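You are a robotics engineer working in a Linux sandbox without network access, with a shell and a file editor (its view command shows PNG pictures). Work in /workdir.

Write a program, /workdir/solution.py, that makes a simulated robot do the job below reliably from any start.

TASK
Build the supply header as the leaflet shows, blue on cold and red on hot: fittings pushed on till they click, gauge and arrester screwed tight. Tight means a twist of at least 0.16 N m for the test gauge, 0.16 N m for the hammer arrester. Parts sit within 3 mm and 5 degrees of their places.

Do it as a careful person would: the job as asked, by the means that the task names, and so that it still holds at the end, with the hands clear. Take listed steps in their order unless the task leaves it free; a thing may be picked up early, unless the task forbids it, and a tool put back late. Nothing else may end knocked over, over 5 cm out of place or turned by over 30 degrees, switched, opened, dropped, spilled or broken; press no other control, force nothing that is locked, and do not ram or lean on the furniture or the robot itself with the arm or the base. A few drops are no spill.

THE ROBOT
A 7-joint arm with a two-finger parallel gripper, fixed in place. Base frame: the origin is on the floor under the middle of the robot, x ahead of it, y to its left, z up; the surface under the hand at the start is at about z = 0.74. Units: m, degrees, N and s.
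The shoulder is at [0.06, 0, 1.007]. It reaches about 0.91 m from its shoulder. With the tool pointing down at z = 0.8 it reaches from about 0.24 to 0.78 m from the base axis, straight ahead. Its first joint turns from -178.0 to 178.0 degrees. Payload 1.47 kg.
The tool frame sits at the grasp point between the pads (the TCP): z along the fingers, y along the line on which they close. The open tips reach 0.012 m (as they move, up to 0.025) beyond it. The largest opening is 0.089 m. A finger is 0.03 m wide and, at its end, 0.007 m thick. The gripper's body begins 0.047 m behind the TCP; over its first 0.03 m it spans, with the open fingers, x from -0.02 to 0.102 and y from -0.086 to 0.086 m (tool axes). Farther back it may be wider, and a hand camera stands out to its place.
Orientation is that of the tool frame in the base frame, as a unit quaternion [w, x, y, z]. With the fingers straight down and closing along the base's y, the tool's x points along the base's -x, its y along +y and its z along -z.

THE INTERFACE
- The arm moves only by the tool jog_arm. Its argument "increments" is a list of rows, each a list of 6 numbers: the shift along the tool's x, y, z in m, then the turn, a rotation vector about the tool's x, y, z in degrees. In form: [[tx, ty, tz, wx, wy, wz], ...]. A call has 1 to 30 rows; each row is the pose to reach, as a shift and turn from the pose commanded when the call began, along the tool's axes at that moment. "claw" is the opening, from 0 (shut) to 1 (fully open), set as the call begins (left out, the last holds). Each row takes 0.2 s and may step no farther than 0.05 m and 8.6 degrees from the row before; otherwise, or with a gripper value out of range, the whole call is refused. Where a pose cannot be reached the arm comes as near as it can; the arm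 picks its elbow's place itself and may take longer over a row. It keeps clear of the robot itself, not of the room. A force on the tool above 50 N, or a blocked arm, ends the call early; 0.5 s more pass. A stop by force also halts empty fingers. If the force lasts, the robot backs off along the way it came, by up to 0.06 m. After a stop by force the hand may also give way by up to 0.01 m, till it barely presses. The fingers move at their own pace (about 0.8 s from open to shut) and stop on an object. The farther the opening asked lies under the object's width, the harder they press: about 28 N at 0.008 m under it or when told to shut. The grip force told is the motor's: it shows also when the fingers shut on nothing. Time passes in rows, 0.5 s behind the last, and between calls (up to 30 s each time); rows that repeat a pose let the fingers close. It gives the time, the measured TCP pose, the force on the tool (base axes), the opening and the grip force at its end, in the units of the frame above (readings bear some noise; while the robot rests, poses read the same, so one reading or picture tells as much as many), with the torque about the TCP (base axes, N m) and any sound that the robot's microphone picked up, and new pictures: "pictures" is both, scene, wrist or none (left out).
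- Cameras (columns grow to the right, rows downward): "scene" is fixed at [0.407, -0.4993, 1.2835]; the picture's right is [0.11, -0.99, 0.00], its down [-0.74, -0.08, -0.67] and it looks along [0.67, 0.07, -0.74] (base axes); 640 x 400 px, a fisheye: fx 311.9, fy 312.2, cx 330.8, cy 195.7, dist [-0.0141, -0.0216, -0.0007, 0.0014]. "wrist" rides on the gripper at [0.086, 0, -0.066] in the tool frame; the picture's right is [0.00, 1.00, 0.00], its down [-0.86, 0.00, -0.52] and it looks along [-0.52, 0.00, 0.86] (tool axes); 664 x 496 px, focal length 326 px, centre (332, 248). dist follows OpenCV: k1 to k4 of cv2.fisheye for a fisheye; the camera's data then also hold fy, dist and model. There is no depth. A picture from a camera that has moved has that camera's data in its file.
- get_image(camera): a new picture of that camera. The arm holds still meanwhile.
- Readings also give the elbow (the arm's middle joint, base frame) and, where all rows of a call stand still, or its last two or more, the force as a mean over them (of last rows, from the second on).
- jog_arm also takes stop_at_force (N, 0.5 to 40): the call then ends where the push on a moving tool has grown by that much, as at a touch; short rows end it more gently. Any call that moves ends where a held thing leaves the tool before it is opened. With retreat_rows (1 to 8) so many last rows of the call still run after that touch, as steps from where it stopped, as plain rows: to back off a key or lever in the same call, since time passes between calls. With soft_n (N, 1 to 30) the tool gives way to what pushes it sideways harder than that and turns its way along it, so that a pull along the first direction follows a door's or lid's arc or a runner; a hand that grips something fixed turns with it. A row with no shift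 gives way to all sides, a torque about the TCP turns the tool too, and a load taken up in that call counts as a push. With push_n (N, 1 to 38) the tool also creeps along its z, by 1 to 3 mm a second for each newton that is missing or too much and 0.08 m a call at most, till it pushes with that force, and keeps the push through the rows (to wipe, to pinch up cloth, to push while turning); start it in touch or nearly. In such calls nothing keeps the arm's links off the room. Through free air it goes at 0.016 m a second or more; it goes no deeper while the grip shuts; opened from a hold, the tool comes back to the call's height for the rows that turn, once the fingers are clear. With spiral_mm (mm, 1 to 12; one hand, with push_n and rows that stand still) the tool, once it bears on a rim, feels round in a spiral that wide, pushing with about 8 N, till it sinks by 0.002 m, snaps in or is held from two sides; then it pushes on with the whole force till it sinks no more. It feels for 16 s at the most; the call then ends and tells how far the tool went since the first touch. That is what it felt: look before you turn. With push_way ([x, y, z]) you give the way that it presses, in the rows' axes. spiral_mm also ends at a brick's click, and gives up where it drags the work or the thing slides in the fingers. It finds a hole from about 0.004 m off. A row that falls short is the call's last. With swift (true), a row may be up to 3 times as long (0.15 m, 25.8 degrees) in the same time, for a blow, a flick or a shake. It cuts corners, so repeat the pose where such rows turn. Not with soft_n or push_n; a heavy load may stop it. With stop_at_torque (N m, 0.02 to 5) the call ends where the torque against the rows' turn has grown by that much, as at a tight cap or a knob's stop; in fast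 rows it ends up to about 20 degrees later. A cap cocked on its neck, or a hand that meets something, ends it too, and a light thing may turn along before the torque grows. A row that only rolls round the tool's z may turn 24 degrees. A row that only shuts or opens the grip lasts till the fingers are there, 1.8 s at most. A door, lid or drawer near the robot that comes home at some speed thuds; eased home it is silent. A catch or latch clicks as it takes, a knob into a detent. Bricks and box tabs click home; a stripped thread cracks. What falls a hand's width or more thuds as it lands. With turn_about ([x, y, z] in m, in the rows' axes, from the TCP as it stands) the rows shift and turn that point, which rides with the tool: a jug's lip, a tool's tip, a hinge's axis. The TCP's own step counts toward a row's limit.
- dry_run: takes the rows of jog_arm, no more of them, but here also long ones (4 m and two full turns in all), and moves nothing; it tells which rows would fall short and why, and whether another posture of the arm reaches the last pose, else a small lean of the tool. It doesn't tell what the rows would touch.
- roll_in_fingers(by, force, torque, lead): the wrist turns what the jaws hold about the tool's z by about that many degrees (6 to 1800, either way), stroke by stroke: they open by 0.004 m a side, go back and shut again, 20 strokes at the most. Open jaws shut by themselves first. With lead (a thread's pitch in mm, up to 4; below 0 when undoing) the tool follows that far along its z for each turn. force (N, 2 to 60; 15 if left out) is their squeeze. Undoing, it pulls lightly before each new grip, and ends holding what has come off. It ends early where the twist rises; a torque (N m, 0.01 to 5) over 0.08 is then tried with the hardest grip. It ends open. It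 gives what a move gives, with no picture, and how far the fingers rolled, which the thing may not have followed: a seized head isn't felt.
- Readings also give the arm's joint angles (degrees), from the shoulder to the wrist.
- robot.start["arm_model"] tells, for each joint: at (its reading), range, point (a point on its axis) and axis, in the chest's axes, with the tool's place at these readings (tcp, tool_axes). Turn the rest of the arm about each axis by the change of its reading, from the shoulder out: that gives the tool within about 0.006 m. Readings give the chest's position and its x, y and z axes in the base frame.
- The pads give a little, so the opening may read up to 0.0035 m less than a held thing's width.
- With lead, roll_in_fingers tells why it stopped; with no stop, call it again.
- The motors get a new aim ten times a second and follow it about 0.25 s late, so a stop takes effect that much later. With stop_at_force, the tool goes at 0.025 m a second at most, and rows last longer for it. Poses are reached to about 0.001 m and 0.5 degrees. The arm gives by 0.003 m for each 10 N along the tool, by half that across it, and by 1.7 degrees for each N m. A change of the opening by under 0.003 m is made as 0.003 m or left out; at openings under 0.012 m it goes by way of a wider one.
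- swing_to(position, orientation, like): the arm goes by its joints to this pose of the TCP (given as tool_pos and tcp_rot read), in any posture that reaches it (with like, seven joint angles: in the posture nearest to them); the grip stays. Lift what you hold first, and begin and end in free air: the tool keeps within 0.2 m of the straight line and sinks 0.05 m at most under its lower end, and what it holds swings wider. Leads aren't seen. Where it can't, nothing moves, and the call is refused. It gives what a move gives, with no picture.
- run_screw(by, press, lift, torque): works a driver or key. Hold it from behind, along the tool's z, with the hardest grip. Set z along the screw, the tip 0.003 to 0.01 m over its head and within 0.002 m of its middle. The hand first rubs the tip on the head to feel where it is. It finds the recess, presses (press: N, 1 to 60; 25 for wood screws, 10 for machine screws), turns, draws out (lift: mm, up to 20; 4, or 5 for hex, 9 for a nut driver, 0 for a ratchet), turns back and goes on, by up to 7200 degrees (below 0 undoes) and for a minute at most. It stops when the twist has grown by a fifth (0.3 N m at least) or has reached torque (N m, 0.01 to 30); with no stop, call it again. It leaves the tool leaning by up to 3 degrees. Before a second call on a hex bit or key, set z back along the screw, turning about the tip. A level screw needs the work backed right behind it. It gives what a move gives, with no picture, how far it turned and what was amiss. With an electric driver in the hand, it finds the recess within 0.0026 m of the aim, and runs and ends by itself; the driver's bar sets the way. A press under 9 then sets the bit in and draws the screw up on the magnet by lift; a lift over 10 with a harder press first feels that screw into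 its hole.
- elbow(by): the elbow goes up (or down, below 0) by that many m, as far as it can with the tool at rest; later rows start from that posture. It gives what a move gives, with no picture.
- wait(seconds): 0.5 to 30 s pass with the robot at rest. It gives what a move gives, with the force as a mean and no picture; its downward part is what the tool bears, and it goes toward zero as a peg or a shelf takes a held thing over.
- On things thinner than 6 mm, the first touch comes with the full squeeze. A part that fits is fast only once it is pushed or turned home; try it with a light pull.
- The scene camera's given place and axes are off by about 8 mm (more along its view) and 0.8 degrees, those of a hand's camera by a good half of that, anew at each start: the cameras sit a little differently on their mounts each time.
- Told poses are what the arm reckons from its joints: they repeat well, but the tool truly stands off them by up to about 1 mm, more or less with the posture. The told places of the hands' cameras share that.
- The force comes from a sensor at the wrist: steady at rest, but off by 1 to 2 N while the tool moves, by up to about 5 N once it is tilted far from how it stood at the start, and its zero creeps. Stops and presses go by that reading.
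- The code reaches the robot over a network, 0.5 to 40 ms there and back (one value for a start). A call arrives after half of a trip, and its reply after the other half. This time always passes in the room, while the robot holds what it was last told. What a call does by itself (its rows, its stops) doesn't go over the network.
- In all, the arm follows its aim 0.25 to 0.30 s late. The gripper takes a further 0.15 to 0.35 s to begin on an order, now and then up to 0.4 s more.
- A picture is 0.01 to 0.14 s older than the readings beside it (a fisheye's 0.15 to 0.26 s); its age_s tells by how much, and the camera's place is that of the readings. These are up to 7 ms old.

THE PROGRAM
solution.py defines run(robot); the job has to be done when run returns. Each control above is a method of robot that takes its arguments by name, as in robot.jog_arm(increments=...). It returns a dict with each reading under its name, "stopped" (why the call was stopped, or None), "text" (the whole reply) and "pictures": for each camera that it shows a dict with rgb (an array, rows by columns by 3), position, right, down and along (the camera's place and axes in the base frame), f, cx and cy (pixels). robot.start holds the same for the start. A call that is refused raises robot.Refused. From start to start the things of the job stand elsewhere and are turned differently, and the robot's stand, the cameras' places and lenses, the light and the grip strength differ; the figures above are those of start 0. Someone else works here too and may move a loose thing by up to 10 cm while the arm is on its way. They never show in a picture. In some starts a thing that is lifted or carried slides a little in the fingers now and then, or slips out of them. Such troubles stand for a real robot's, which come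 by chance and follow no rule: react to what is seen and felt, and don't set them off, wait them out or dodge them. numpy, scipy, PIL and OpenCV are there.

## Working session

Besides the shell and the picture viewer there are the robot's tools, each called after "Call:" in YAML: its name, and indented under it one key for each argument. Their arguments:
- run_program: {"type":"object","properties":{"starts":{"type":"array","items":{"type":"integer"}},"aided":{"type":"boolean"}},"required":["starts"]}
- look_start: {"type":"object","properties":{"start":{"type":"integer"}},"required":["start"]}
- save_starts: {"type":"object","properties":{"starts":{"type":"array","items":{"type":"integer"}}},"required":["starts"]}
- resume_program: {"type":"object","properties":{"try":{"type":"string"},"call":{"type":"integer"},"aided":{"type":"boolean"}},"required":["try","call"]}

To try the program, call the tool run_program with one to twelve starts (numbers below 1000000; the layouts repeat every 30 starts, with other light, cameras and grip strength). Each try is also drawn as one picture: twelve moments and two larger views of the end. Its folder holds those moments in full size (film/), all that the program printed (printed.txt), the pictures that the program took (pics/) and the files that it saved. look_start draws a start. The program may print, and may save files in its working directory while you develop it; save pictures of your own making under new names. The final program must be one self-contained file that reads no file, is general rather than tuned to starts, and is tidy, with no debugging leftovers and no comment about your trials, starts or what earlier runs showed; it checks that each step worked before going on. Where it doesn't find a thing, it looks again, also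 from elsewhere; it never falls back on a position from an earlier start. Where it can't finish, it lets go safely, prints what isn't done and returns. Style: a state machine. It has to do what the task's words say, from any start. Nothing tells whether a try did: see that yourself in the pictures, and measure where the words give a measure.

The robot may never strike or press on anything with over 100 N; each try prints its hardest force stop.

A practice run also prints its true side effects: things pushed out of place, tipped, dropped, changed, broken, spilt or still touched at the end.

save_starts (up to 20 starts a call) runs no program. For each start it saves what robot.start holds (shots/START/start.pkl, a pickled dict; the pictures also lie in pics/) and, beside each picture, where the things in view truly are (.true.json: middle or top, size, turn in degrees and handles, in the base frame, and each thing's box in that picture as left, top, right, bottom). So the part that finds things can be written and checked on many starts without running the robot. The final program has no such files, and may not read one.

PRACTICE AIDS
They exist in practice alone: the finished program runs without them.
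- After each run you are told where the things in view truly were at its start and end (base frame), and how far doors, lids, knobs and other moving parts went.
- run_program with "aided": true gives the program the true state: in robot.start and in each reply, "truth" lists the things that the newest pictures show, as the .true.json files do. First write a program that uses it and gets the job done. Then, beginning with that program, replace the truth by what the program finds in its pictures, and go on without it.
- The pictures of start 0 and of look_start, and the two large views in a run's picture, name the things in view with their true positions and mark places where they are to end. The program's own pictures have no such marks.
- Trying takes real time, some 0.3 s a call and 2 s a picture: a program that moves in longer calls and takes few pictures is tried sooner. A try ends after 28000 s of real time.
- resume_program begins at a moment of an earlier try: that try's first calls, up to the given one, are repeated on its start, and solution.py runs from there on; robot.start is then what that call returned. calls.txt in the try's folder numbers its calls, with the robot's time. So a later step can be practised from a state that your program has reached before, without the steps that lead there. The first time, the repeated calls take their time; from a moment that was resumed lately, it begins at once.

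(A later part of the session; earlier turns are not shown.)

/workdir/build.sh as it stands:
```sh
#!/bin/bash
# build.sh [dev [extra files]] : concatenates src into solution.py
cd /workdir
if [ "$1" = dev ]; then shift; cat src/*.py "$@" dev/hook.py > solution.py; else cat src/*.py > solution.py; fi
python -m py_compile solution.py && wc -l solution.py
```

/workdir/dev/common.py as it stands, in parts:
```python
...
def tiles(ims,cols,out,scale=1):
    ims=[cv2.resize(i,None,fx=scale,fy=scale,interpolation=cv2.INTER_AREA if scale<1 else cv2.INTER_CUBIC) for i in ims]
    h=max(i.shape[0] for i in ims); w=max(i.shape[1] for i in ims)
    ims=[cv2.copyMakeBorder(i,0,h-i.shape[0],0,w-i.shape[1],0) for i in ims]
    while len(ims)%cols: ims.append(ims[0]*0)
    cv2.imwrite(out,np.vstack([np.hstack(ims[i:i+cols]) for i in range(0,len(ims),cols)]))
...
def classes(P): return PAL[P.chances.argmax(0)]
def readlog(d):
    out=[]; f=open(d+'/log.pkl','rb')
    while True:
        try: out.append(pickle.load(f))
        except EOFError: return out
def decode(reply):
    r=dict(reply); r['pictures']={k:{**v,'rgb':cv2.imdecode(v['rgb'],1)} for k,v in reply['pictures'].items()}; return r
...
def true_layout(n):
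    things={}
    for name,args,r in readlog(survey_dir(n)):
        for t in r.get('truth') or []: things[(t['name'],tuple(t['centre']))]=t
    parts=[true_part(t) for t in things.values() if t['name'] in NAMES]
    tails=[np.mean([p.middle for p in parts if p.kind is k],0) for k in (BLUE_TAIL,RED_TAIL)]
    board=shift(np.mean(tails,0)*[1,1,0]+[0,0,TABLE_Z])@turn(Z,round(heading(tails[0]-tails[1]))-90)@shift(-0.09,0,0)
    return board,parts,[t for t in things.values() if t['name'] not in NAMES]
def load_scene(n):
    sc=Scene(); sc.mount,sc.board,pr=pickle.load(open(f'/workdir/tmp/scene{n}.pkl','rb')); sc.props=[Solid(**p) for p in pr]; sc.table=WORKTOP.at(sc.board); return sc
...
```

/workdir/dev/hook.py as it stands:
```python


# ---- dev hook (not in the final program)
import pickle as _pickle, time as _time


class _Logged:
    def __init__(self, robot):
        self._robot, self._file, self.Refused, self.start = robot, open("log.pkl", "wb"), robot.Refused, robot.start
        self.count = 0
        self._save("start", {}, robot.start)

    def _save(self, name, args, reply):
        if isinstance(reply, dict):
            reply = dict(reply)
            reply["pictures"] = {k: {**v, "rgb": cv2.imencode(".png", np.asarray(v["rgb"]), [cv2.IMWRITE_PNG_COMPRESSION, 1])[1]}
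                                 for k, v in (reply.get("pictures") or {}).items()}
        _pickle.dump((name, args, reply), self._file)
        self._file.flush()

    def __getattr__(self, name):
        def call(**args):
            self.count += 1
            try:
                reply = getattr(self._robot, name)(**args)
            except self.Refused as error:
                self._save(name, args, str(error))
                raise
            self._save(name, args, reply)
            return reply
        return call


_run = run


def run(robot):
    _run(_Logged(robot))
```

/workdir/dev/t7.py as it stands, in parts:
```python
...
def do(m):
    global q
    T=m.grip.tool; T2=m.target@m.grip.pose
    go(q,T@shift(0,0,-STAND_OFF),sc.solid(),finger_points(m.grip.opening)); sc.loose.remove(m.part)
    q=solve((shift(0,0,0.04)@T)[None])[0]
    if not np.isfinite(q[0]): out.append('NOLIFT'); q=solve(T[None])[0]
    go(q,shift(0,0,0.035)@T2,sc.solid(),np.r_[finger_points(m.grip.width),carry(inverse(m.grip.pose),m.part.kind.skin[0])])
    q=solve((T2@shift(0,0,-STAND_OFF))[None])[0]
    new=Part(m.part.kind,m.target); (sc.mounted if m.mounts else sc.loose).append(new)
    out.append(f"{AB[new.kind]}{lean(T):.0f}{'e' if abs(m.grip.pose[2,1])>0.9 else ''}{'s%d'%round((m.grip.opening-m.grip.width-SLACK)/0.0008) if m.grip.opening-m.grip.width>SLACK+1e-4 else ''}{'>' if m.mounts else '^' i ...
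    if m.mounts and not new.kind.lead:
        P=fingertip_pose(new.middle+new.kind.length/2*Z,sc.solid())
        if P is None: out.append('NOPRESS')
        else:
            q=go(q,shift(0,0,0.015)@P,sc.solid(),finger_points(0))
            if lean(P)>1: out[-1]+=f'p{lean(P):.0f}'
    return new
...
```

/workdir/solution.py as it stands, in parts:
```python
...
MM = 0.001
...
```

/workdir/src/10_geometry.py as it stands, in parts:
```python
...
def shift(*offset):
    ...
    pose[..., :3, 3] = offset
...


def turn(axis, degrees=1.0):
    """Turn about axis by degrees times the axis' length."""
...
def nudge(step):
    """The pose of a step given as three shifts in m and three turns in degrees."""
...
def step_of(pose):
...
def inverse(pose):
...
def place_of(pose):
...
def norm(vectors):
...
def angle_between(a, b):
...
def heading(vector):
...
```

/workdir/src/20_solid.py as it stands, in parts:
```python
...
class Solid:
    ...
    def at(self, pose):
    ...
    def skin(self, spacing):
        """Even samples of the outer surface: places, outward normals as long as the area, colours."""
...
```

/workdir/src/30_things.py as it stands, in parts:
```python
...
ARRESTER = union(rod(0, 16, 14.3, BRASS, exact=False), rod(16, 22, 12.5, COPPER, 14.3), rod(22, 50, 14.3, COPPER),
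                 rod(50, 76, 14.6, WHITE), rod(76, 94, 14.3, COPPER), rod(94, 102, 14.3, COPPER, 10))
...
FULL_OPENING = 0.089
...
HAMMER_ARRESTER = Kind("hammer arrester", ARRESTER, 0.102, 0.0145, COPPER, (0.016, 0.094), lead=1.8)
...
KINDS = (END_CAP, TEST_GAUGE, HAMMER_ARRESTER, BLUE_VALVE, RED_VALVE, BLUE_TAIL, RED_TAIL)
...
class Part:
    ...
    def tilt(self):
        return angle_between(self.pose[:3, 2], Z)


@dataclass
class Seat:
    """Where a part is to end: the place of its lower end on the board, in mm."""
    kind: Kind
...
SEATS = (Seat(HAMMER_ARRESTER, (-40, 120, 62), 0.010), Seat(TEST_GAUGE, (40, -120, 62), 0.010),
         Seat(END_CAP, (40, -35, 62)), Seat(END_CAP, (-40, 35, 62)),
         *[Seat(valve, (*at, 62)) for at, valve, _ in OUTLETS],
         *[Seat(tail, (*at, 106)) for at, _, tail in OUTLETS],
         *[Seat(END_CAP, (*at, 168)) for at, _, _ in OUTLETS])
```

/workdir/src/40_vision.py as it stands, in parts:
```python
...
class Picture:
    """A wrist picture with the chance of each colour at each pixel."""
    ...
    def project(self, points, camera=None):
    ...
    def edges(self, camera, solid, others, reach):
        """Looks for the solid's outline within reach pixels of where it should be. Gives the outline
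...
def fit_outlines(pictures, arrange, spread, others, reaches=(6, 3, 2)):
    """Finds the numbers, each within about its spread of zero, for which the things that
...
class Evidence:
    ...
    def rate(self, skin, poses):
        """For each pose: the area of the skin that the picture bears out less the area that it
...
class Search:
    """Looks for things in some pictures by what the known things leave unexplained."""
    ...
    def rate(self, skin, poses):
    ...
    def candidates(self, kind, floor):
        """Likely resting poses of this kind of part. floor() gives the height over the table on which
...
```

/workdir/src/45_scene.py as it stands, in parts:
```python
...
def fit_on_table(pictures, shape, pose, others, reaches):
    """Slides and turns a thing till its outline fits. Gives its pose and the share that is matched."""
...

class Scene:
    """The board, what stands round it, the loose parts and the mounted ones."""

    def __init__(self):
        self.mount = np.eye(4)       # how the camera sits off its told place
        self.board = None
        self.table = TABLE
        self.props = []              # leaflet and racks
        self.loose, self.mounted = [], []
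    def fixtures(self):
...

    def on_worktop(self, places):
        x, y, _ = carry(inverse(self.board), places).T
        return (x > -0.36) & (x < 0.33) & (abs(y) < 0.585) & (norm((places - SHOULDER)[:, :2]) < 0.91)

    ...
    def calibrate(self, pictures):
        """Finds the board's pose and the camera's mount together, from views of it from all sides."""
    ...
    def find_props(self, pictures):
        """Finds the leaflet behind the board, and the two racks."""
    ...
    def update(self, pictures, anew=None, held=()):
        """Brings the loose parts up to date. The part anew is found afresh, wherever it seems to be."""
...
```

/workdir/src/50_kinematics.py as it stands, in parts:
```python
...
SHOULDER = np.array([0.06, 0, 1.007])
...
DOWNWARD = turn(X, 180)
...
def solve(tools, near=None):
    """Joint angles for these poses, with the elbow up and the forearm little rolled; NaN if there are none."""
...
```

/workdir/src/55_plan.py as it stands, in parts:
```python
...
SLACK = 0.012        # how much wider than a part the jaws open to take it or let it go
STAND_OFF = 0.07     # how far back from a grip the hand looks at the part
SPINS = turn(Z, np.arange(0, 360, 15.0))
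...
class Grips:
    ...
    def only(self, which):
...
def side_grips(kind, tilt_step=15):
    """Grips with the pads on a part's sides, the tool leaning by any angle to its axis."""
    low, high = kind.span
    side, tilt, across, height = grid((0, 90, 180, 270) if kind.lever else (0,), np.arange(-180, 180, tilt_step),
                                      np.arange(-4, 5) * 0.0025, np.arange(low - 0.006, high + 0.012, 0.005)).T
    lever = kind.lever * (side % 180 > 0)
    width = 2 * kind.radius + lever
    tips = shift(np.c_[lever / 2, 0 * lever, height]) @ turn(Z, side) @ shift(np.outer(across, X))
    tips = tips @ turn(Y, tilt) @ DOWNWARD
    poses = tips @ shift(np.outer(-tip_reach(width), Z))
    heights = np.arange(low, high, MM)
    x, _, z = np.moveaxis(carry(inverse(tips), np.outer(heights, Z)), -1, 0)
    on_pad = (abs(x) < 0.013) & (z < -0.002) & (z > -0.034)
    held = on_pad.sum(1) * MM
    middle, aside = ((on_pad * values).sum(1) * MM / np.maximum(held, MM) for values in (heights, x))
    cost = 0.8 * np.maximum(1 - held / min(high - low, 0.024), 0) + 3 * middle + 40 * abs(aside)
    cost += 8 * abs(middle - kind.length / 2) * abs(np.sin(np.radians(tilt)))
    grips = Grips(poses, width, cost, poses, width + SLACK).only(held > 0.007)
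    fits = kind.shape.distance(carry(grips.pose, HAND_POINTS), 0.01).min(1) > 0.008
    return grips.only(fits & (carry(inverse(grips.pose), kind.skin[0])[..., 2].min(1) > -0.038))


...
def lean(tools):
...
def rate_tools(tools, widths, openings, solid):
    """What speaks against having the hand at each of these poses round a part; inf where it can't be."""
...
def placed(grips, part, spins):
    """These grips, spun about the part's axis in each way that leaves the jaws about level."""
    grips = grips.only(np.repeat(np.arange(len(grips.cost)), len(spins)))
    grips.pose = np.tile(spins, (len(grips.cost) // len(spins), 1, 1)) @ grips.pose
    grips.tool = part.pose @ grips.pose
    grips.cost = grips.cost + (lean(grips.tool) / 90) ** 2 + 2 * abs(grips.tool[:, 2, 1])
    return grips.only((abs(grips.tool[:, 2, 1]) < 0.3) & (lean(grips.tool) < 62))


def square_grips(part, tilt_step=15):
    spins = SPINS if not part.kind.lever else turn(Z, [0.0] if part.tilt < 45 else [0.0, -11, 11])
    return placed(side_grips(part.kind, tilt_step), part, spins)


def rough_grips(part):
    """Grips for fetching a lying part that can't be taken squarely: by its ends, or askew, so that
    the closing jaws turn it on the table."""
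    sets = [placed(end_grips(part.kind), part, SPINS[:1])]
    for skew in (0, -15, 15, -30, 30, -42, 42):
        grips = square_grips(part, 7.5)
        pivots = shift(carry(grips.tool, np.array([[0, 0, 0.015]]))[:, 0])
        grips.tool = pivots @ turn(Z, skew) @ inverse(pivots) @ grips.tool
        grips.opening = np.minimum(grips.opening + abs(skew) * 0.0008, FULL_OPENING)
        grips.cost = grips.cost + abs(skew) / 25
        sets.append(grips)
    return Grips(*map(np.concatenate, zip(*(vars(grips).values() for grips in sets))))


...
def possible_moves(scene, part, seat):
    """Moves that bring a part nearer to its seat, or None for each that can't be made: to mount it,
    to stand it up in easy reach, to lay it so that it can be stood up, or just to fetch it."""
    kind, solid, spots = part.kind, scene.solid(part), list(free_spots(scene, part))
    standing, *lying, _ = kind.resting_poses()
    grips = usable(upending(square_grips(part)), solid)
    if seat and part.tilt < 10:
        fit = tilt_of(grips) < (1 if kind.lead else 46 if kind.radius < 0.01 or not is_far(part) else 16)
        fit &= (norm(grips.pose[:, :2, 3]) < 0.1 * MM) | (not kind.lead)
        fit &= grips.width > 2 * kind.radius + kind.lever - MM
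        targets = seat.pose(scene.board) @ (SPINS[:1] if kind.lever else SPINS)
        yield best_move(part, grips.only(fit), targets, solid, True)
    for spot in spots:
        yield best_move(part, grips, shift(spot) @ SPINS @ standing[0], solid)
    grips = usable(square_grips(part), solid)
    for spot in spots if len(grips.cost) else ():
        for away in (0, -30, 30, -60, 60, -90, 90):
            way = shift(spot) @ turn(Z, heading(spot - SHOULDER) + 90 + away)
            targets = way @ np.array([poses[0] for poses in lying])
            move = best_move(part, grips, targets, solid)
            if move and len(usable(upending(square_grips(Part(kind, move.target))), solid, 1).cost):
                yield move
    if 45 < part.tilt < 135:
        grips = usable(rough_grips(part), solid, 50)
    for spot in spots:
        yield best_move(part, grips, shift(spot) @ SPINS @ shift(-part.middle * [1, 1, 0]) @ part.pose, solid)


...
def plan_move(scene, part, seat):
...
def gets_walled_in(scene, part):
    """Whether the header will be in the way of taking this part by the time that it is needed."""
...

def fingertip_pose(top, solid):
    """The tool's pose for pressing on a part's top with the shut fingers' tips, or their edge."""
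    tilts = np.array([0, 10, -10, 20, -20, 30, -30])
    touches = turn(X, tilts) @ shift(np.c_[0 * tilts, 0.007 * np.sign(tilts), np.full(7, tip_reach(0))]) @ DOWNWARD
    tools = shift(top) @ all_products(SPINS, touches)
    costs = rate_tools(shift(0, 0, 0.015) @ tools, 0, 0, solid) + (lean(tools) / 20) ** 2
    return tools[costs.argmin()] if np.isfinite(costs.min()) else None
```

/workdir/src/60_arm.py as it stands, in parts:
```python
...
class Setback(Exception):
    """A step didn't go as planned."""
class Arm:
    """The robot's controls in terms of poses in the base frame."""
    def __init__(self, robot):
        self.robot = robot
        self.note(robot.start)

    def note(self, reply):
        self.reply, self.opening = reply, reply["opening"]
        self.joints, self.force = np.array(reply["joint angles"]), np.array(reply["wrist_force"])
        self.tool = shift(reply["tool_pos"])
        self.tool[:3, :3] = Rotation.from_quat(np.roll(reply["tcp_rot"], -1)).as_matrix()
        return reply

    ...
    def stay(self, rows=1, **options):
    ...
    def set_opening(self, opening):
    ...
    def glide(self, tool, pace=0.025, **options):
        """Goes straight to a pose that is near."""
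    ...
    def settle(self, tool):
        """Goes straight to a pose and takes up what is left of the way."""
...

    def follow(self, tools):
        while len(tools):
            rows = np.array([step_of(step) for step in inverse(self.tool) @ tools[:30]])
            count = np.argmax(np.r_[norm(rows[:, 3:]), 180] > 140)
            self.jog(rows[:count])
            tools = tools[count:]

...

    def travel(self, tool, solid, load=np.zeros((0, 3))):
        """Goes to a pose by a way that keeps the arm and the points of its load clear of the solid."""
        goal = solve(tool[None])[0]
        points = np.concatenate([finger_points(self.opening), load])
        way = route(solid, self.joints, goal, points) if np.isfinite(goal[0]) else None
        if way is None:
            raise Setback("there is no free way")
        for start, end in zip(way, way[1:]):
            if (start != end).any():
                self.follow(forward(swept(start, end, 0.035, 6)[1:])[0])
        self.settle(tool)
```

```bash
cd /workdir; export OMP_NUM_THREADS=1 OPENBLAS_NUM_THREADS=1; python - <<'E'
s=open('src/55_plan.py').read()
s=s.replace('''def square_grips(part, tilt_step=15):
    spins = SPINS if not part.kind.lever else turn(Z, [0.0] if part.tilt < 45 else [0.0, -11, 11])
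    return placed(side_grips(part.kind, tilt_step), part, spins)
''','''def square_grips(part, tilt_step=15, most_lean=50):
    spins = SPINS if not part.kind.lever else turn(Z, [0.0, -11, 11] if part.lies else [0.0])
    grips = placed(side_grips(part.kind, tilt_step), part, spins)
    return grips.only(lean(grips.tool) < most_lean)
''')
s=s.replace("    return grips.only((abs(grips.tool[:, 2, 1]) < 0.3) & (lean(grips.tool) < 62))","    return grips.only(abs(grips.tool[:, 2, 1]) < 0.3)")
s=s.replace("square_grips(part, 7.5)","square_grips(part, 7.5, 62)")
s=s.replace("        fit &= grips.width > 2 * kind.radius + kind.lever - MM\n","")
s=s.replace("    cost += 8 * abs(middle","    cost += 20 * (kind.lever - lever) + 8 * abs(middle")
s=s.replace("if 45 < part.tilt < 135:","if part.lies:")
s=s.replace('''def fingertip_pose(top, solid):''','''def fingertip_pose(top, solid, near):''')
s=s.replace('''(lean(tools) / 20) ** 2
''','''(lean(tools) / 20) ** 2
    costs += angle_between(tools[:, :3, 0], near[:3, 0]) / 600
''')
open('src/55_plan.py','w').write(s)
s=open('src/30_things.py').read()
s=s.replace('''        return angle_between(self.pose[:3, 2], Z)
''','''        return angle_between(self.pose[:3, 2], Z)

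    @property
    def lies(self):
        return 45 < self.tilt < 135
''')
open('src/30_things.py','w').write(s)
s=open('src/45_scene.py').read()
s=s.replace('''class Scene:''','''def fit_in_hand(picture, kind, grip, others, looseness, reaches):
    """Finds how a part sits between the pads, near the given grip. Gives the grip and the share matched."""
    pads = shift(0, 0, 0.012)

    def held(numbers):
        x, y, z, swing, roll = numbers
        return pads @ nudge([x, y, z, 0, swing, 0]) @ inverse(pads) @ inverse(grip) @ turn(Z, roll)

    spread = [looseness * MM, 0.7 * MM, looseness * MM, looseness, 4 * looseness if kind.lever else 0.001]
    numbers, (match,) = fit_outlines(
        [picture], lambda numbers, _: (picture.camera, [(kind.shape, picture.tool @ held(numbers))]),
        spread, others, reaches)
    return inverse(held(numbers)), match


def sight_seat(picture, place, fixtures, others):
    """How far off its reckoned place the work round a seat shows in a picture."""
    near = norm(place_of(fixtures.frame) - place) < 0.045
    numbers, (match,) = fit_outlines(
        [picture], lambda numbers, _: (picture.camera, [(fixtures.only(near), shift(*numbers))]),
        [2 * MM, 2 * MM, 0.3 * MM], fixtures.only(~near) + others, (7, 3, 2))
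    return numbers * (match > 0.5)


class Scene:''')
open('src/45_scene.py','w').write(s)
s=open('src/60_arm.py').read()
s=s.replace('''        self.robot = robot
''','''        self.robot, self.clicks = robot, 0
''')
s=s.replace('''        self.reply, self.opening = reply, reply["opening"]
''','''        self.opening = reply["opening"]
        self.clicks += "snap" in str(reply.get("heard"))
''')
s=s.replace('''    def follow(self, tools):''','''    def lower(self, depth, pace, force=3):
        """Goes straight down by this much at the most. Tells whether it met something."""
        return bool(self.glide(shift(0, 0, -depth) @ self.tool, pace, stop_at_force=force, may_stop=True)["stopped"])

    def push_down(self, force, rows=6, **options):
        return self.stay(rows, push_n=force, push_way=(-self.tool[2, :3]).tolist(), may_stop=True, **options)

    def follow(self, tools):''')
s=s.replace('''    def travel(self''','''    def snapshot(self):
        return self.robot.get_image(camera="wrist")["pictures"]["wrist"], self.tool, self.opening

    def travel(self''')
open('src/60_arm.py','w').write(s)
E
cat > src/70_job.py <<'E'
# ---------------------------------------------------------------- the job

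TWIST = 0.22         # N m, a safe step over the 0.16 that count as tight
HOVER = 0.012        # how high a part waits over the rim or table that it is to meet
MOST_SETBACKS = 8    # for any one seat


def outward_view(azimuth, out=0.56, height=1.08, tilt=31):
    return shift(SHOULDER * [1, 1, 0]) @ turn(Z, azimuth) @ shift(out, 0, height) @ turn(Y, -tilt) @ DOWNWARD


def view_of(place, spin=0, distance=0.255, tilt=12):
    """A pose of the tool from which the camera looks down on a place."""
    return (shift(place) @ turn(Z, heading(place - SHOULDER)) @ turn(Y, -tilt) @ turn(Z, spin) @ DOWNWARD
            @ shift(0.06, 0, -distance))


class Job:
    """The states of the work. Each state is a method that gives the next one."""

    def __init__(self, robot):
        self.robot, self.arm, self.scene = robot, Arm(robot), Scene()
        self.move = None             # the move under way
        self.grip = None             # the tool's pose in the frame of the part that it holds
        self.favourite = None        # the part to go on with
        self.to_park = []
        self.setbacks = 0

    @property
    def seat(self):
        return SEATS[len(self.scene.mounted)]

    @property
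    def held(self):
        return Part(self.move.part.kind, self.arm.tool @ inverse(self.grip))

    def picture(self, snapshot=None):
        return Picture(*(snapshot or self.arm.snapshot()), self.scene.mount, self.scene.solid())

    def go(self, tool):
        load = np.zeros((0, 3)) if self.grip is None else carry(inverse(self.grip), self.held.kind.skin[0])
        self.arm.travel(tool, self.scene.solid(), load)

    def snapshots(self, tools):
        taken = []
        for tool in tools:
            if np.isfinite(solve(tool[None])[0, 0]):
                self.go(tool)
                taken.append(self.arm.snapshot())
        return taken

    def let_go(self):
        self.arm.set_opening(self.move.grip.width + SLACK)
        self.grip = None
        self.arm.glide(self.arm.tool @ shift(0, 0, -STAND_OFF))

    # -- getting to know the table

    def find_board(self):
        self.arm.swing(outward_view(0))
        for azimuth in (0, 30, -30, 60, -60):
            self.go(outward_view(azimuth))
            if self.scene.find_board(self.picture()):
                return self.survey
        raise Setback("the header's board is not in sight")

    def survey(self):
        scene, middle = self.scene, place_of(self.scene.board)
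        azimuths = heading(middle - SHOULDER) + np.array([-54, -27, 0, 27, 54])
        ring = self.snapshots(map(outward_view, azimuths))
        close = self.snapshots(view_of(middle, spin) for spin in (125, 45, -45, -125))
        if not scene.calibrate([self.picture(taken) for taken in ring[1:-1] + close]):
            raise Setback("the board doesn't show clearly")
        pictures = [self.picture(taken) for taken in ring + close]
        if not scene.find_props(pictures):
            raise Setback("the leaflet or a rack doesn't show clearly")
        scene.update(pictures)
        self.to_park = [part.middle for part in scene.loose if gets_walled_in(scene, part)]
        print(f"found {len(scene.loose)} parts")
        return self.choose

    def look_around(self):
        azimuth = heading(place_of(self.scene.board) - SHOULDER)
        self.arm.set_opening(FULL_OPENING)
        views = [outward_view(azimuth + side) for side in (-54, -27, 0, 27, 54)]
        self.scene.update([self.picture(taken) for taken in self.snapshots(views)])
        return self.choose

    # -- taking a part

    def choose(self):
        scene = self.scene
        while self.to_park:
            part = scene.nearest(self.to_park.pop())
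            self.move = part and plan_move(scene, part, None)
            if self.move:
                return self.approach
        if len(scene.mounted) == len(SEATS):
            return self.finish
        place = place_of(self.seat.pose(scene.board))
        parts = [part for part in scene.loose if part.kind is self.seat.kind]
        for part in sorted(parts, key=lambda part: (part is not self.favourite, part.lies, norm(part.middle - place))):
            self.move = plan_move(scene, part, self.seat)
            if self.move:
                return self.approach
        self.count_setback(f"no {self.seat.kind.name} is in reach")
        return self.look_around

    def approach(self):
        """Looks at the part from just behind the grip, and goes on only if it is still as planned."""
        scene, move, planned = self.scene, self.move, self.move.part
        self.arm.set_opening(move.grip.opening)
        self.go(move.grip.tool @ shift(0, 0, -STAND_OFF))
        picture = self.picture()
        scene.update([picture], anew=planned)
        part = self.favourite = scene.nearest(planned.middle, planned.kind)
        if part is None:
            self.count_setback(f"the {planned.kind.name} has gone")
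            return self.look_around
        part.pose, match = fit_on_table([picture], part.kind.shape, part.pose, scene.solid(part), (8, 4, 2))
        change = part.change_from(planned)
        tool = change @ move.grip.tool
        trace("see", planned.kind.name, match, step_of(inverse(move.grip.tool) @ tool))
        if norm(part.middle - planned.middle) > 0.02 or angle_between(part.pose[:3, 2], (change @ planned.pose)[:3, 2]) > 20 \
                or not np.isfinite(rate_tools(tool[None], move.grip.width, move.grip.opening, scene.solid(part))[0]):
            self.count_setback(f"the {part.kind.name} is not as it was")
            return self.choose
        move.part, move.grip.tool = part, tool
        return self.pick

    def pick(self):
        arm, move = self.arm, self.move
        arm.glide(move.grip.tool @ shift(0, 0, -0.035))
        arm.glide(move.grip.tool, 0.004, stop_at_force=7)
        arm.settle(move.grip.tool)
        arm.set_opening(0)
        trace("grip", arm.opening, move.grip.width, lean(arm.tool), arm.force)
        if not -0.0055 < arm.opening - move.grip.width < 0.003:
            arm.set_opening(move.grip.opening)
            raise Setback(f"the jaws didn't close on the {move.part.kind.name}")
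        self.scene.loose.remove(move.part)
        self.grip = move.grip.pose
        arm.glide(shift(0, 0, 0.025) @ arm.tool, 0.008)
        return self.carry

    def carry(self):
        """Brings the part over its target, sees how it sits in the fingers, and lines it up."""
        scene, move, kind = self.scene, self.move, self.move.part.kind
        over = shift(0, 0, HOVER + (self.seat.depth if move.mounts else 0)) @ move.target
        self.go(over @ self.grip)
        picture = self.picture()
        grip, match = fit_in_hand(picture, kind, self.grip, scene.solid(), 1.5, (8, 4, 2))
        if match < 0.7:
            grip, match = fit_in_hand(picture, kind, self.grip, scene.solid(), 6, (30, 15, 8, 4, 2))
        trace("hand", match, step_of(inverse(grip) @ self.grip))
        if match > 0.5:
            self.grip = grip
        if move.mounts:
            off = sight_seat(picture, place_of(move.target), scene.fixtures(), self.held.solid)
            trace("seat", off)
            over = shift(off * [1, 1, 0]) @ over
        self.arm.settle(over @ self.grip)
        return self.insert if move.mounts else self.set_down

    def set_down(self):
        touched = self.arm.lower(HOVER + 0.006, 0.0012)
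        part = self.held
        trace("down", touched, (part.middle - Part(part.kind, self.move.target).middle), self.arm.force)
        part.pose = shift((part.middle - Part(part.kind, self.move.target).middle) * [1, 1, 0]) @ self.move.target
        self.scene.loose.append(part)
        self.favourite = part
        self.let_go()
        return self.choose

    # -- mounting it

    def gap(self):
        """How far the held part still is over its seated height."""
        return self.held.pose[2, 3] - self.move.target[2, 3]

    def insert(self):
        arm, kind, seat = self.arm, self.move.part.kind, self.seat
        arm.clicks = 0
        arm.glide(shift(0, 0, 0.004 - HOVER) @ arm.tool)
        arm.lower(seat.depth + 0.008, 0.001)
        trace("touch", self.gap(), arm.force)
        if self.gap() > seat.depth - (0.002 if kind.lead else 0.012):
            reply = arm.push_down(10, 3, spiral_mm=4)
            trace("spiral", self.gap(), reply["stopped"], reply.get("the tool went since the first touch"), arm.force)
        if kind.lead:
            return self.screw
        if self.gap() > 0.006:
            arm.glide(shift(0, 0, HOVER) @ arm.tool)
            self.count_setback(f"the {kind.name} didn't go on")
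            return self.carry
        self.let_go()
        return self.press

    def screw(self):
        arm, kind = self.arm, self.move.part.kind
        for _ in range(3):
            reply = arm.note(self.robot.roll_in_fingers(by=1800, torque=TWIST, lead=kind.lead))
            trace("roll", self.gap(), reply["text"][-400:])
            if reply["stopped"]:
                break
        self.let_go()
        return self.check

    def press(self):
        arm, kind = self.arm, self.move.part.kind
        if arm.clicks:
            return self.check
        solid = self.scene.solid() + kind.shape.at(self.move.target)
        tool = fingertip_pose(place_of(self.move.target) + kind.length * Z, solid, arm.tool)
        if tool is None:
            raise Setback(f"there is no room to press the {kind.name}")
        arm.set_opening(0)
        arm.travel(shift(0, 0, 0.008) @ tool, solid)
        arm.lower(0.014, 0.001)
        trace("top", arm.tool[2, 3] - tool[2, 3], lean(tool), arm.force)
        for force in (18, 28, 38):
            if not arm.clicks:
                arm.push_down(force, soft_n=2)
                trace("push", arm.tool[2, 3] - tool[2, 3], arm.force, arm.clicks)
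        if not arm.clicks:
            arm.lower(0.003, 0.0003, 9)
        arm.glide(shift(0, 0, 0.02) @ arm.tool, 0.005)
        if not arm.clicks:
            trace("NO CLICK")
        return self.check

    def check(self):
        part = Part(self.move.part.kind, self.move.target)
        picture = self.picture()
        pose, match = fit_on_table([picture], part.kind.shape, part.pose, self.scene.solid(), (8, 4, 2))
        trace("check", match, step_of(inverse(part.pose) @ pose))
        self.scene.mounted.append(part)
        self.setbacks = 0
        print(f"{len(self.scene.mounted)}: {part.kind.name} is on")
        return self.choose

    # -- ending, and what goes wrong

    def finish(self):
        self.go(outward_view(heading(place_of(self.scene.board) - SHOULDER), 0.4))
        self.arm.snapshot()
        print("the header is built")

    def count_setback(self, reason):
        print(reason)
        self.setbacks += 1
        if self.setbacks > MOST_SETBACKS:
            raise RuntimeError("too many")

    def recover(self):
        raise RuntimeError("recover")


def run(robot):
    job = Job(robot)
    state = job.find_board
    while state:
        try:
            state = state()
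        except (Setback, robot.Refused) as setback:
            job.count_setback(setback)
            state = job.recover
E
python - <<'E'
s=open('/workdir/src/45_scene.py').read()
s=s.replace('''    def on_worktop(self''','''    def nearest(self, place, kind=None, within=0.13):
        parts = [part for part in self.loose if kind in (None, part.kind) and norm(part.middle - place) < within]
        return min(parts, key=lambda part: norm(part.middle - place), default=None)

    def on_worktop(self''')
open('/workdir/src/45_scene.py','w').write(s)
s=open('/workdir/src/30_things.py').read()
s=s.replace('''        return 45 < self.tilt < 135
''','''        return 45 < self.tilt < 135

    def change_from(self, earlier):
        """The slide and turn on the table that take an earlier pose of this part to its present one."""
        axis = 2 if self.lies else 0
        spin = heading(self.pose[:3, axis]) - heading(earlier.pose[:3, axis]) if self.lies or self.kind.lever else 0
        return shift(self.middle) @ turn(Z, spin) @ shift(-earlier.middle)
''')
open('/workdir/src/30_things.py','w').write(s)
s=open('/workdir/dev/hook.py').read()
s=s.replace('''_run = run
''','''_run = run
_robot = None
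_trace = open("trace.txt", "w")


def trace(*items):
    def show(v):
        if isinstance(v, np.ndarray) and v.shape == (6,):
            return str((v * [1000, 1000, 1000, 1, 1, 1]).round(1).tolist())
        if isinstance(v, np.ndarray):
            return str((v * (1000 if abs(v).max() < 0.05 else 1)).round(1).tolist())
        if isinstance(v, float):
            return f"{v * 1000:.1f}mm" if abs(v) < 0.1 else f"{v:.2f}"
        return str(v)
    _trace.write(f"[{_robot.count}] " + " ".join(map(show, items)) + "\\n")
    _trace.flush()


_print = print


def print(*items):
    trace("##", *items)
    if not str(items[0])[0].isdigit():
        _print(*items)
''').replace('''    _run(_Logged(robot))''','''    global _robot
    _robot = _Logged(robot)
    _run(_robot)''')
open('/workdir/dev/hook.py','w').write(s)
s=open('/workdir/dev/t7.py').read()
s=s.replace("sc.solid())\n        if P is None","sc.solid(),T2)\n        if P is None")
open('/workdir/dev/t7.py','w').write(s)
E
./build.sh dev
```

```text
1546 solution.py
```

Call:
run_program:
  starts: [0]
  aided: true

```text
start 0: the program crashed; ended at 408 s after 331 calls; force stops 0; side effects: none; picture: runs/015_start0/film.png
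truly, at the start (base frame, m): blue shut-off valve middle [0.736, -0.012, 0.751], turned 30.0 degrees; blue pipe tail middle [0.7, 0.24, 0.785], turned -90.0 degrees; brass end cap middle [0.42, 0.005, 0.754], turned -61.0 degrees; blue shut-off valve middle [0.677, 0.35, 0.751], turned -73.0 degrees; blue pipe tail middle [0.7, 0.19, 0.785], turned -90.0 degrees; brass end cap middle [0.499, 0.188, 0.754], turned -77.0 degrees; brass end cap middle [0.538, 0.355, 0.754], turned 24.0 degrees; test gauge middle [0.722, -0.093, 0.764], turned -108.0 degrees; red shut-off valve middle [0.744, -0.211, 0.751], turned -104.0 degrees; red pipe tail middle [0.7, -0.46, 0.785], turned -90.0 degrees; brass end cap middle [0.413, -0.105, 0.754], turned -75.0 degrees; red shut-off valve middle [0.594, -0.412, 0.751], turned 21.0 degrees; red pipe tail middle [0.7, -0.41, 0.785], turned -90.0 degrees; brass end cap middle [0.648, -0.524, 0.754], turned 95.0 degrees; brass end cap middle [0.747, -0.294, 0.754], turned 60.0 degrees; hammer arrester middle [0.411, -0.504, 0.754], turned 40.0 degrees
truly, at the end (base frame, m): blue shut-off valve middle [0.736, -0.012, 0.751], turned 30.0 degrees; blue pipe tail middle [0.7, 0.24, 0.785], turned -90.0 degrees; brass end cap middle [0.42, 0.005, 0.754], turned -61.0 degrees; blue shut-off valve middle [0.677, 0.35, 0.751], turned -73.0 degrees; blue pipe tail middle [0.7, 0.19, 0.785], turned -90.0 degrees; brass end cap middle [0.499, 0.188, 0.754], turned -77.0 degrees; brass end cap middle [0.538, 0.355, 0.754], turned 24.0 degrees; test gauge middle [0.722, -0.093, 0.764], turned -108.0 degrees; red shut-off valve middle [0.744, -0.211, 0.751], turned -104.0 degrees; red pipe tail middle [0.7, -0.46, 0.785], turned -90.0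 degrees; brass end cap middle [0.413, -0.105, 0.754], turned -75.0 degrees; red shut-off valve middle [0.594, -0.412, 0.751], turned 21.0 degrees; red pipe tail middle [0.7, -0.41, 0.785], turned -90.0 degrees; brass end cap middle [0.648, -0.524, 0.754], turned 95.0 degrees; brass end cap middle [0.747, -0.294, 0.754], turned 60.0 degrees; hammer arrester middle [0.351, -0.408, 0.754], turned 35.0 degrees
found 16 parts
the hammer arrester has gone
the hammer arrester has gone
the hammer arrester has gone
the hammer arrester has gone
the hammer arrester has gone
the hammer arrester has gone
the hammer arrester has gone
the hammer arrester has gone
the hammer arrester has gone
Traceback (most recent call last):
  File "solution.py", line 1546, in run
    _run(_robot)
    ~~~~^^^^^^^^
  File "solution.py", line 1479, in run
    state = state()
  File "solution.py", line 1333, in approach
    self.count_setback(f"the {planned.kind.name} has gone")
    ~~~~~~~~~~~~~~~~~~^^^^^^^^^^^^^^^^^^^^^^^^^^^^^^^^^^^^^
  File "solution.py", line 1468, in count_setback
    raise RuntimeError("too many")
RuntimeError: too many
```

```bash
cd /workdir/dev; export OMP_NUM_THREADS=1 OPENBLAS_NUM_THREADS=1; cat >> common.py <<'E'
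def tool_of(r):
    T=shift(r['tool_pos']); T[:3,:3]=Rotation.from_quat(np.roll(r['tcp_rot'],-1)).as_matrix(); return T
def pics_of(d):
    """call number -> (shot, tool, opening, truth)"""
    L=readlog(d); out={}; last=L[0][2]
    for i,(name,args,r) in enumerate(L):
        if isinstance(r,dict):
            if 'tool_pos' in r: last=r
            if 'wrist' in r['pictures'] and i: out[i]=(decode(r)['pictures']['wrist'],tool_of(last),last['opening'],r.get('truth'))
    return out
def state_at(d,call):
    """scene etc. as saved by the hook just before that call"""
    class U(pickle.Unpickler):
        def persistent_load(self,name): return [k for k in KINDS if k.name==name][0]
        def find_class(self,mod,name): return getattr(S,name) if hasattr(S,name) and not mod.startswith('numpy') else super().find_class(mod,name)
    f=open(d+'/states.pkl','rb'); best=None
    while True:
        try: c,st=U(f).load()
        except EOFError: return best
        if c>call: return best
        best=types.SimpleNamespace(**st)
def bgr(shot): return np.ascontiguousarray(np.asarray(shot['rgb'])[...,::-1].astype('u1'))
E
python - <<'E'
s=open('hook.py').read()
s=s.replace('''            self.count += 1
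''','''            self.count += 1
            if name == "get_image" and _jobs:
                _Pickler(_states).dump((self.count, {k: v for k, v in vars(_jobs[0]).items() if k not in ("robot", "arm")}))
                _states.flush()
''').replace('''_run = run
''','''class _Pickler(_pickle.Pickler):
    def persistent_id(self, thing):
        return thing.name if isinstance(thing, Kind) else None


import sys as _sys, types as _types
_module = _sys.modules["S"] = _types.ModuleType("S")
for _class in (Scene, Solid, Part, Move, Grips, Seat):
    _class.__module__ = "S"
    setattr(_module, _class.__name__, _class)
_jobs, _states, _init = [], open("states.pkl", "wb"), Job.__init__
Job.__init__ = lambda self, robot: (_jobs.append(self), _init(self, robot))[1]
_run = run
''')
open('hook.py','w').write(s)
E
cat > t8.py <<'E'
from common import *
P=pics_of('../runs/015_start0'); print(list(P)[:20]); k=list(P)
sc=load_scene(0); ims=[]
for i in (k[10],k[16]):
    p=Picture(*P[i][:3],sc.mount,sc.solid()); ims+=[bgr(P[i][0]),classes(p)]
    se=Search([p],sc.fixtures())
    for c in se.candidates(HAMMER_ARRESTER,sc.floor): print(c.middle,c.tilt,se.rate(c.kind.fine_skin,c.pose[None]).ravel()/(2*.102*.0145))
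tiles(ims,2,'../tmp/a.png',0.8)
E
python t8.py
```

```text
[6, 11, 16, 21, 24, 29, 34, 39, 44, 49, 55, 68, 80, 86, 91, 96, 101, 106, 112, 118]
[ 0.4514 -0.5542  0.791 ] 0.0 [-0.0064  0.1275]
[ 0.4262 -0.5218  0.7545] 89.99999999999999 [0.3336 0.7042]
[ 0.4108 -0.5035  0.7545] 89.99999999999999 [0.5897 0.6562]
```

View /workdir/tmp/a.png

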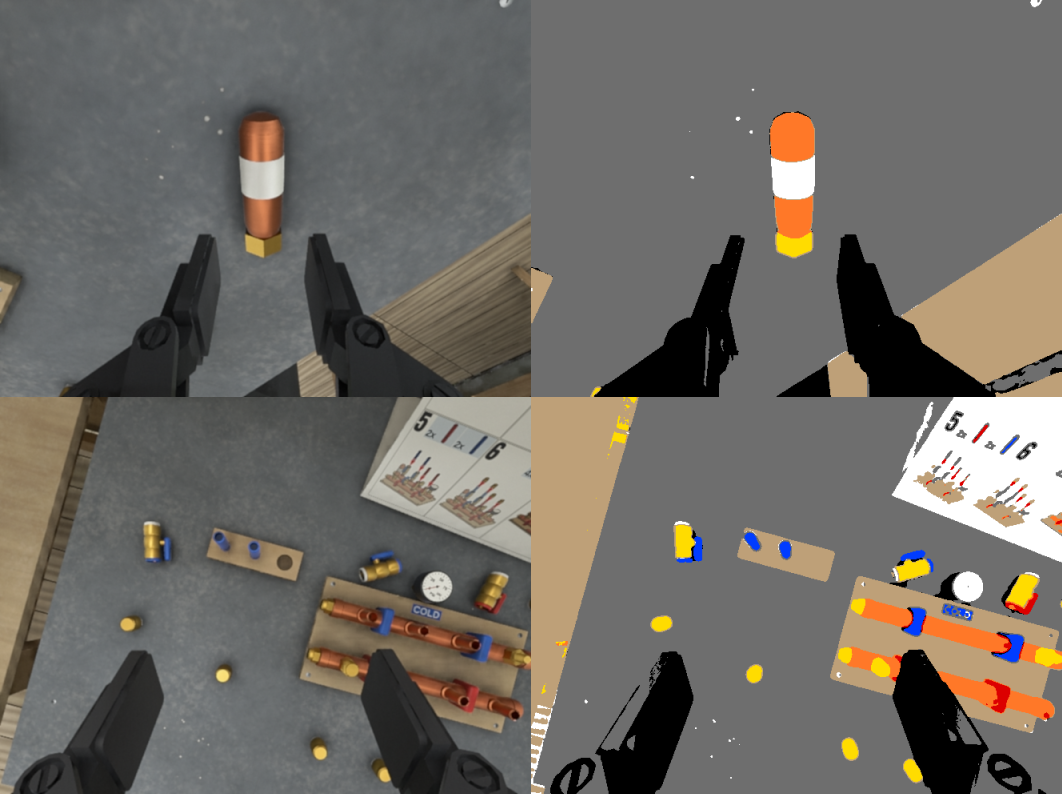

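```bash
cd /workdir/dev; export OMP_NUM_THREADS=1 OPENBLAS_NUM_THREADS=1; cat > t8.py <<'E'
from common import *
P=pics_of('../runs/015_start0'); k=list(P)
for i in (55,112,169):
  if i in P:
    sc=load_scene(0); sc.loose=true_layout(0)[1]; A=sc.loose[-1]
    p=Picture(*P[i][:3],sc.mount,sc.solid())
    f=sc.update([p],anew=A); print(i,[(x.kind.name,x.middle,x.score) for x in f],len(sc.loose),[(t['name'],t['centre']) for t in P[i][3]])
print(k)
E
python t8.py; head -5 ../runs/015_start0/trace.txt; sed -n 50,60p ../runs/015_start0/calls.txt | cut -c1-150
```

```text
55 [('hammer arrester', array([ 0.4108, -0.5035,  0.7545]), (np.float64(0.8986584602312686), np.float64(0.5897407201214032)))] 16 [('blue shut-off valve', [0.736, -0.012, 0.751]), ('blue pipe tail', [0.7, 0.24, 0.785]), ('brass end cap', [0.42, 0.005, 0.754]), ('blue shut-off valve', [0.677, 0.35, 0.751]), ('blue pipe tail', [0.7, 0.19, 0.785]), ('brass end cap', [0.499, 0.188, 0.754]), ('brass end cap', [0.538, 0.355, 0.754]), ('test gauge', [0.722, -0.093, 0.764]), ('red shut-off valve', [0.744, -0.211, 0.751]), ('red pipe tail', [0.7, -0.46, 0.785]), ('brass end cap', [0.413, -0.105, 0.754]), ('red shut-off valve', [0.594, -0.412, 0.751]), ('red pipe tail', [0.7, -0.41, 0.785]), ('brass end cap', [0.648, -0.524, 0.754]), ('brass end cap', [0.747, -0.294, 0.754]), ('hammer arrester', [0.411, -0.504, 0.754])]
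112 [] 15 [('blue shut-off valve', [0.736, -0.012, 0.751]), ('blue pipe tail', [0.7, 0.24, 0.785]), ('brass end cap', [0.42, 0.005, 0.754]), ('blue shut-off valve', [0.677, 0.35, 0.751]), ('blue pipe tail', [0.7, 0.19, 0.785]), ('brass end cap', [0.499, 0.188, 0.754]), ('brass end cap', [0.538, 0.355, 0.754]), ('test gauge', [0.722, -0.093, 0.764]), ('red shut-off valve', [0.744, -0.211, 0.751]), ('red pipe tail', [0.7, -0.46, 0.785]), ('brass end cap', [0.413, -0.105, 0.754]), ('red shut-off valve', [0.594, -0.412, 0.751]), ('red pipe tail', [0.7, -0.41, 0.785]), ('brass end cap', [0.648, -0.524, 0.754]), ('brass end cap', [0.747, -0.294, 0.754]), ('hammer arrester', [0.351, -0.408, 0.754])]
[6, 11, 16, 21, 24, 29, 34, 39, 44, 49, 55, 68, 80, 86, 91, 96, 101, 106, 112, 118, 123, 128, 133, 138, 144, 150, 155, 160, 165, 170, 176, 182, 187, 192, 197, 202, 208, 211, 216, 219, 224, 229, 235, 241, 246, 251, 256, 261, 267, 273, 278, 283, 288, 293, 299, 305, 310, 315, 320, 325, 331]
[49] ## found 16 parts
[55] see hammer arrester 0.52 [0.5, -0.1, 0.0, 0.0, 0.0, -0.4]
[61] grip 28.5mm 29.0mm 0.36 [0.3, 0.0, -0.3]
[68] hand 0.49 [-3.8, -0.2, 4.2, -0.0, -2.8, -0.0]
[72] down True [-0.2, -0.2, 0.7] [-0.1, 0.3, -0.1]
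50 73.8 s jog_arm
51 77.7 s jog_arm
52 78.4 s jog_arm
53 79.2 s jog_arm
54 79.9 s jog_arm
55 79.9 s get_image
56 81.5 s jog_arm
57 83.8 s jog_arm
58 84.6 s jog_arm
59 85.3 s jog_arm
60 86.1 s jog_arm
```

```bash
cd /workdir/dev; export OMP_NUM_THREADS=1 OPENBLAS_NUM_THREADS=1; head -8 ../runs/015_start0/trace.txt; cat > t8.py <<'E'
from common import *
P=pics_of('../runs/015_start0'); sc=load_scene(0); ims=[]
for i in (68,80):
    p=Picture(*P[i][:3],sc.mount,sc.solid()); ims+=[bgr(P[i][0]),classes(p)]
    se=Search([p],sc.fixtures())
    for c in se.candidates(HAMMER_ARRESTER,sc.floor): print(c.middle,c.tilt,se.rate(c.kind.fine_skin,c.pose[None]).ravel()/(2*.102*.0145))
tiles(ims,2,'../tmp/a.png',0.8)
E
python t8.py
```

```text
[49] ## found 16 parts
[55] see hammer arrester 0.52 [0.5, -0.1, 0.0, 0.0, 0.0, -0.4]
[61] grip 28.5mm 29.0mm 0.36 [0.3, 0.0, -0.3]
[68] hand 0.49 [-3.8, -0.2, 4.2, -0.0, -2.8, -0.0]
[72] down True [-0.2, -0.2, 0.7] [-0.1, 0.3, -0.1]
[80] ## the hammer arrester has gone
[112] ## the hammer arrester has gone
[144] ## the hammer arrester has gone
[ 0.3082 -0.3694  0.7545] 89.99999999999999 [0.112  0.2337]
[ 0.3255 -0.3569  0.7545] 89.99999999999999 [0.1006 0.2412]
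[ 0.3499 -0.4141  0.791 ] 180.0 [0.071  0.2779]
[ 0.3528 -0.4093  0.7545] 89.99999999999999 [0.2555 0.3718]
```

View /workdir/tmp/a.png

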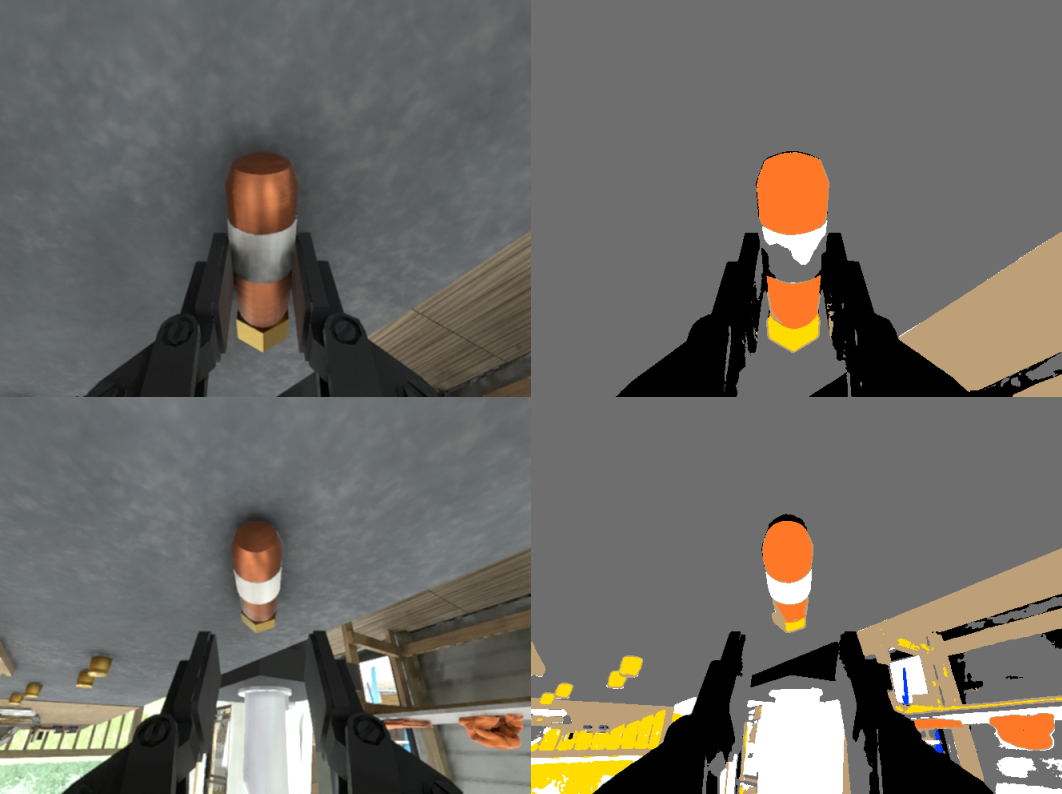

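```bash
cd /workdir/dev; export OMP_NUM_THREADS=1 OPENBLAS_NUM_THREADS=1; cat >> common.py <<'E'
def edgeview(p,solid,others,reach=3,zoom=3,pad=12,size=None):
    """crop round a solid: model outline points green, found edge points red (miss>1.2) or yellow"""
    eye=place_of(p.camera); px=p.project(solid.skin(0.004)[0]); lo=np.maximum(px.min(0)-pad,0).astype(int); hi=np.minimum(px.max(0)+pad,p.size).astype(int)
    if size: zoom=size/(hi-lo).max()
    im=cv2.resize(np.ascontiguousarray(p.rgb[lo[1]:hi[1],lo[0]:hi[0],::-1].astype('u1')),None,fx=zoom,fy=zoom,interpolation=cv2.INTER_CUBIC)
    pts,nor,pix,n=p.edges(p.camera,solid,others,reach); m=p.project(pts); miss=((m-pix)*nor).sum(1)
    f=lambda q:tuple(((q-lo+0.5)*zoom).astype(int).tolist())
    for a,b,e in zip(m,pix,miss): cv2.circle(im,f(a),1,(0,255,0),-1); cv2.circle(im,f(b),1,(0,0,255) if abs(e)>1.2 else (0,255,255),-1)
    cv2.putText(im,f'{(abs(miss)<1.2).sum()}/{len(pts)}/{n}',(2,12),0,0.45,(255,255,255),1)
    return im
E
cat > t8.py <<'E'
from common import *
P=pics_of('../runs/015_start0'); sc=load_scene(0); ims=[]
p=Picture(*P[55][:3],sc.mount,sc.solid()); A=true_layout(0)[1][-1]
pose,m=fit_on_table([p],ARRESTER,A.pose,sc.solid(),(8,4,2)); print(m,step_of(inverse(A.pose)@pose))
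ims.append(edgeview(p,ARRESTER.at(pose),sc.solid(),4,size=700))
L=readlog('../runs/015_start0'); g=inverse(pose)@tool_of(L[61][2])
p=Picture(*P[68][:3],sc.mount,sc.solid())
ims.append(edgeview(p,ARRESTER.at(p.tool@inverse(g)),sc.solid(),6,size=700))
g2,m=fit_in_hand(p,HAMMER_ARRESTER,g,sc.solid(),1.5,(8,4,2)); print(m,step_of(inverse(g2)@g))
ims.append(edgeview(p,ARRESTER.at(p.tool@inverse(g2)),sc.solid(),4,size=700))
print(P[68][3][-1], Part(HAMMER_ARRESTER,p.tool@inverse(g)).middle)
tiles(ims,3,'../tmp/a.png')
E
python t8.py
```

```text
0.5238095238095238 [ 0.0003  0.0001  0.      0.089  -0.4577  0.    ]
0.49327354260089684 [-0.0033 -0.0009  0.0033  0.     -1.9861  0.    ]
{'name': 'hammer arrester', 'centre': [0.349, -0.409, 0.765], 'size': [0.029, 0.029, 0.102], 'yaw': 35.0, 'tilt': 90, 'foot_top_z': [0.751, 0.78]} [ 0.3489 -0.41    0.7657]
```

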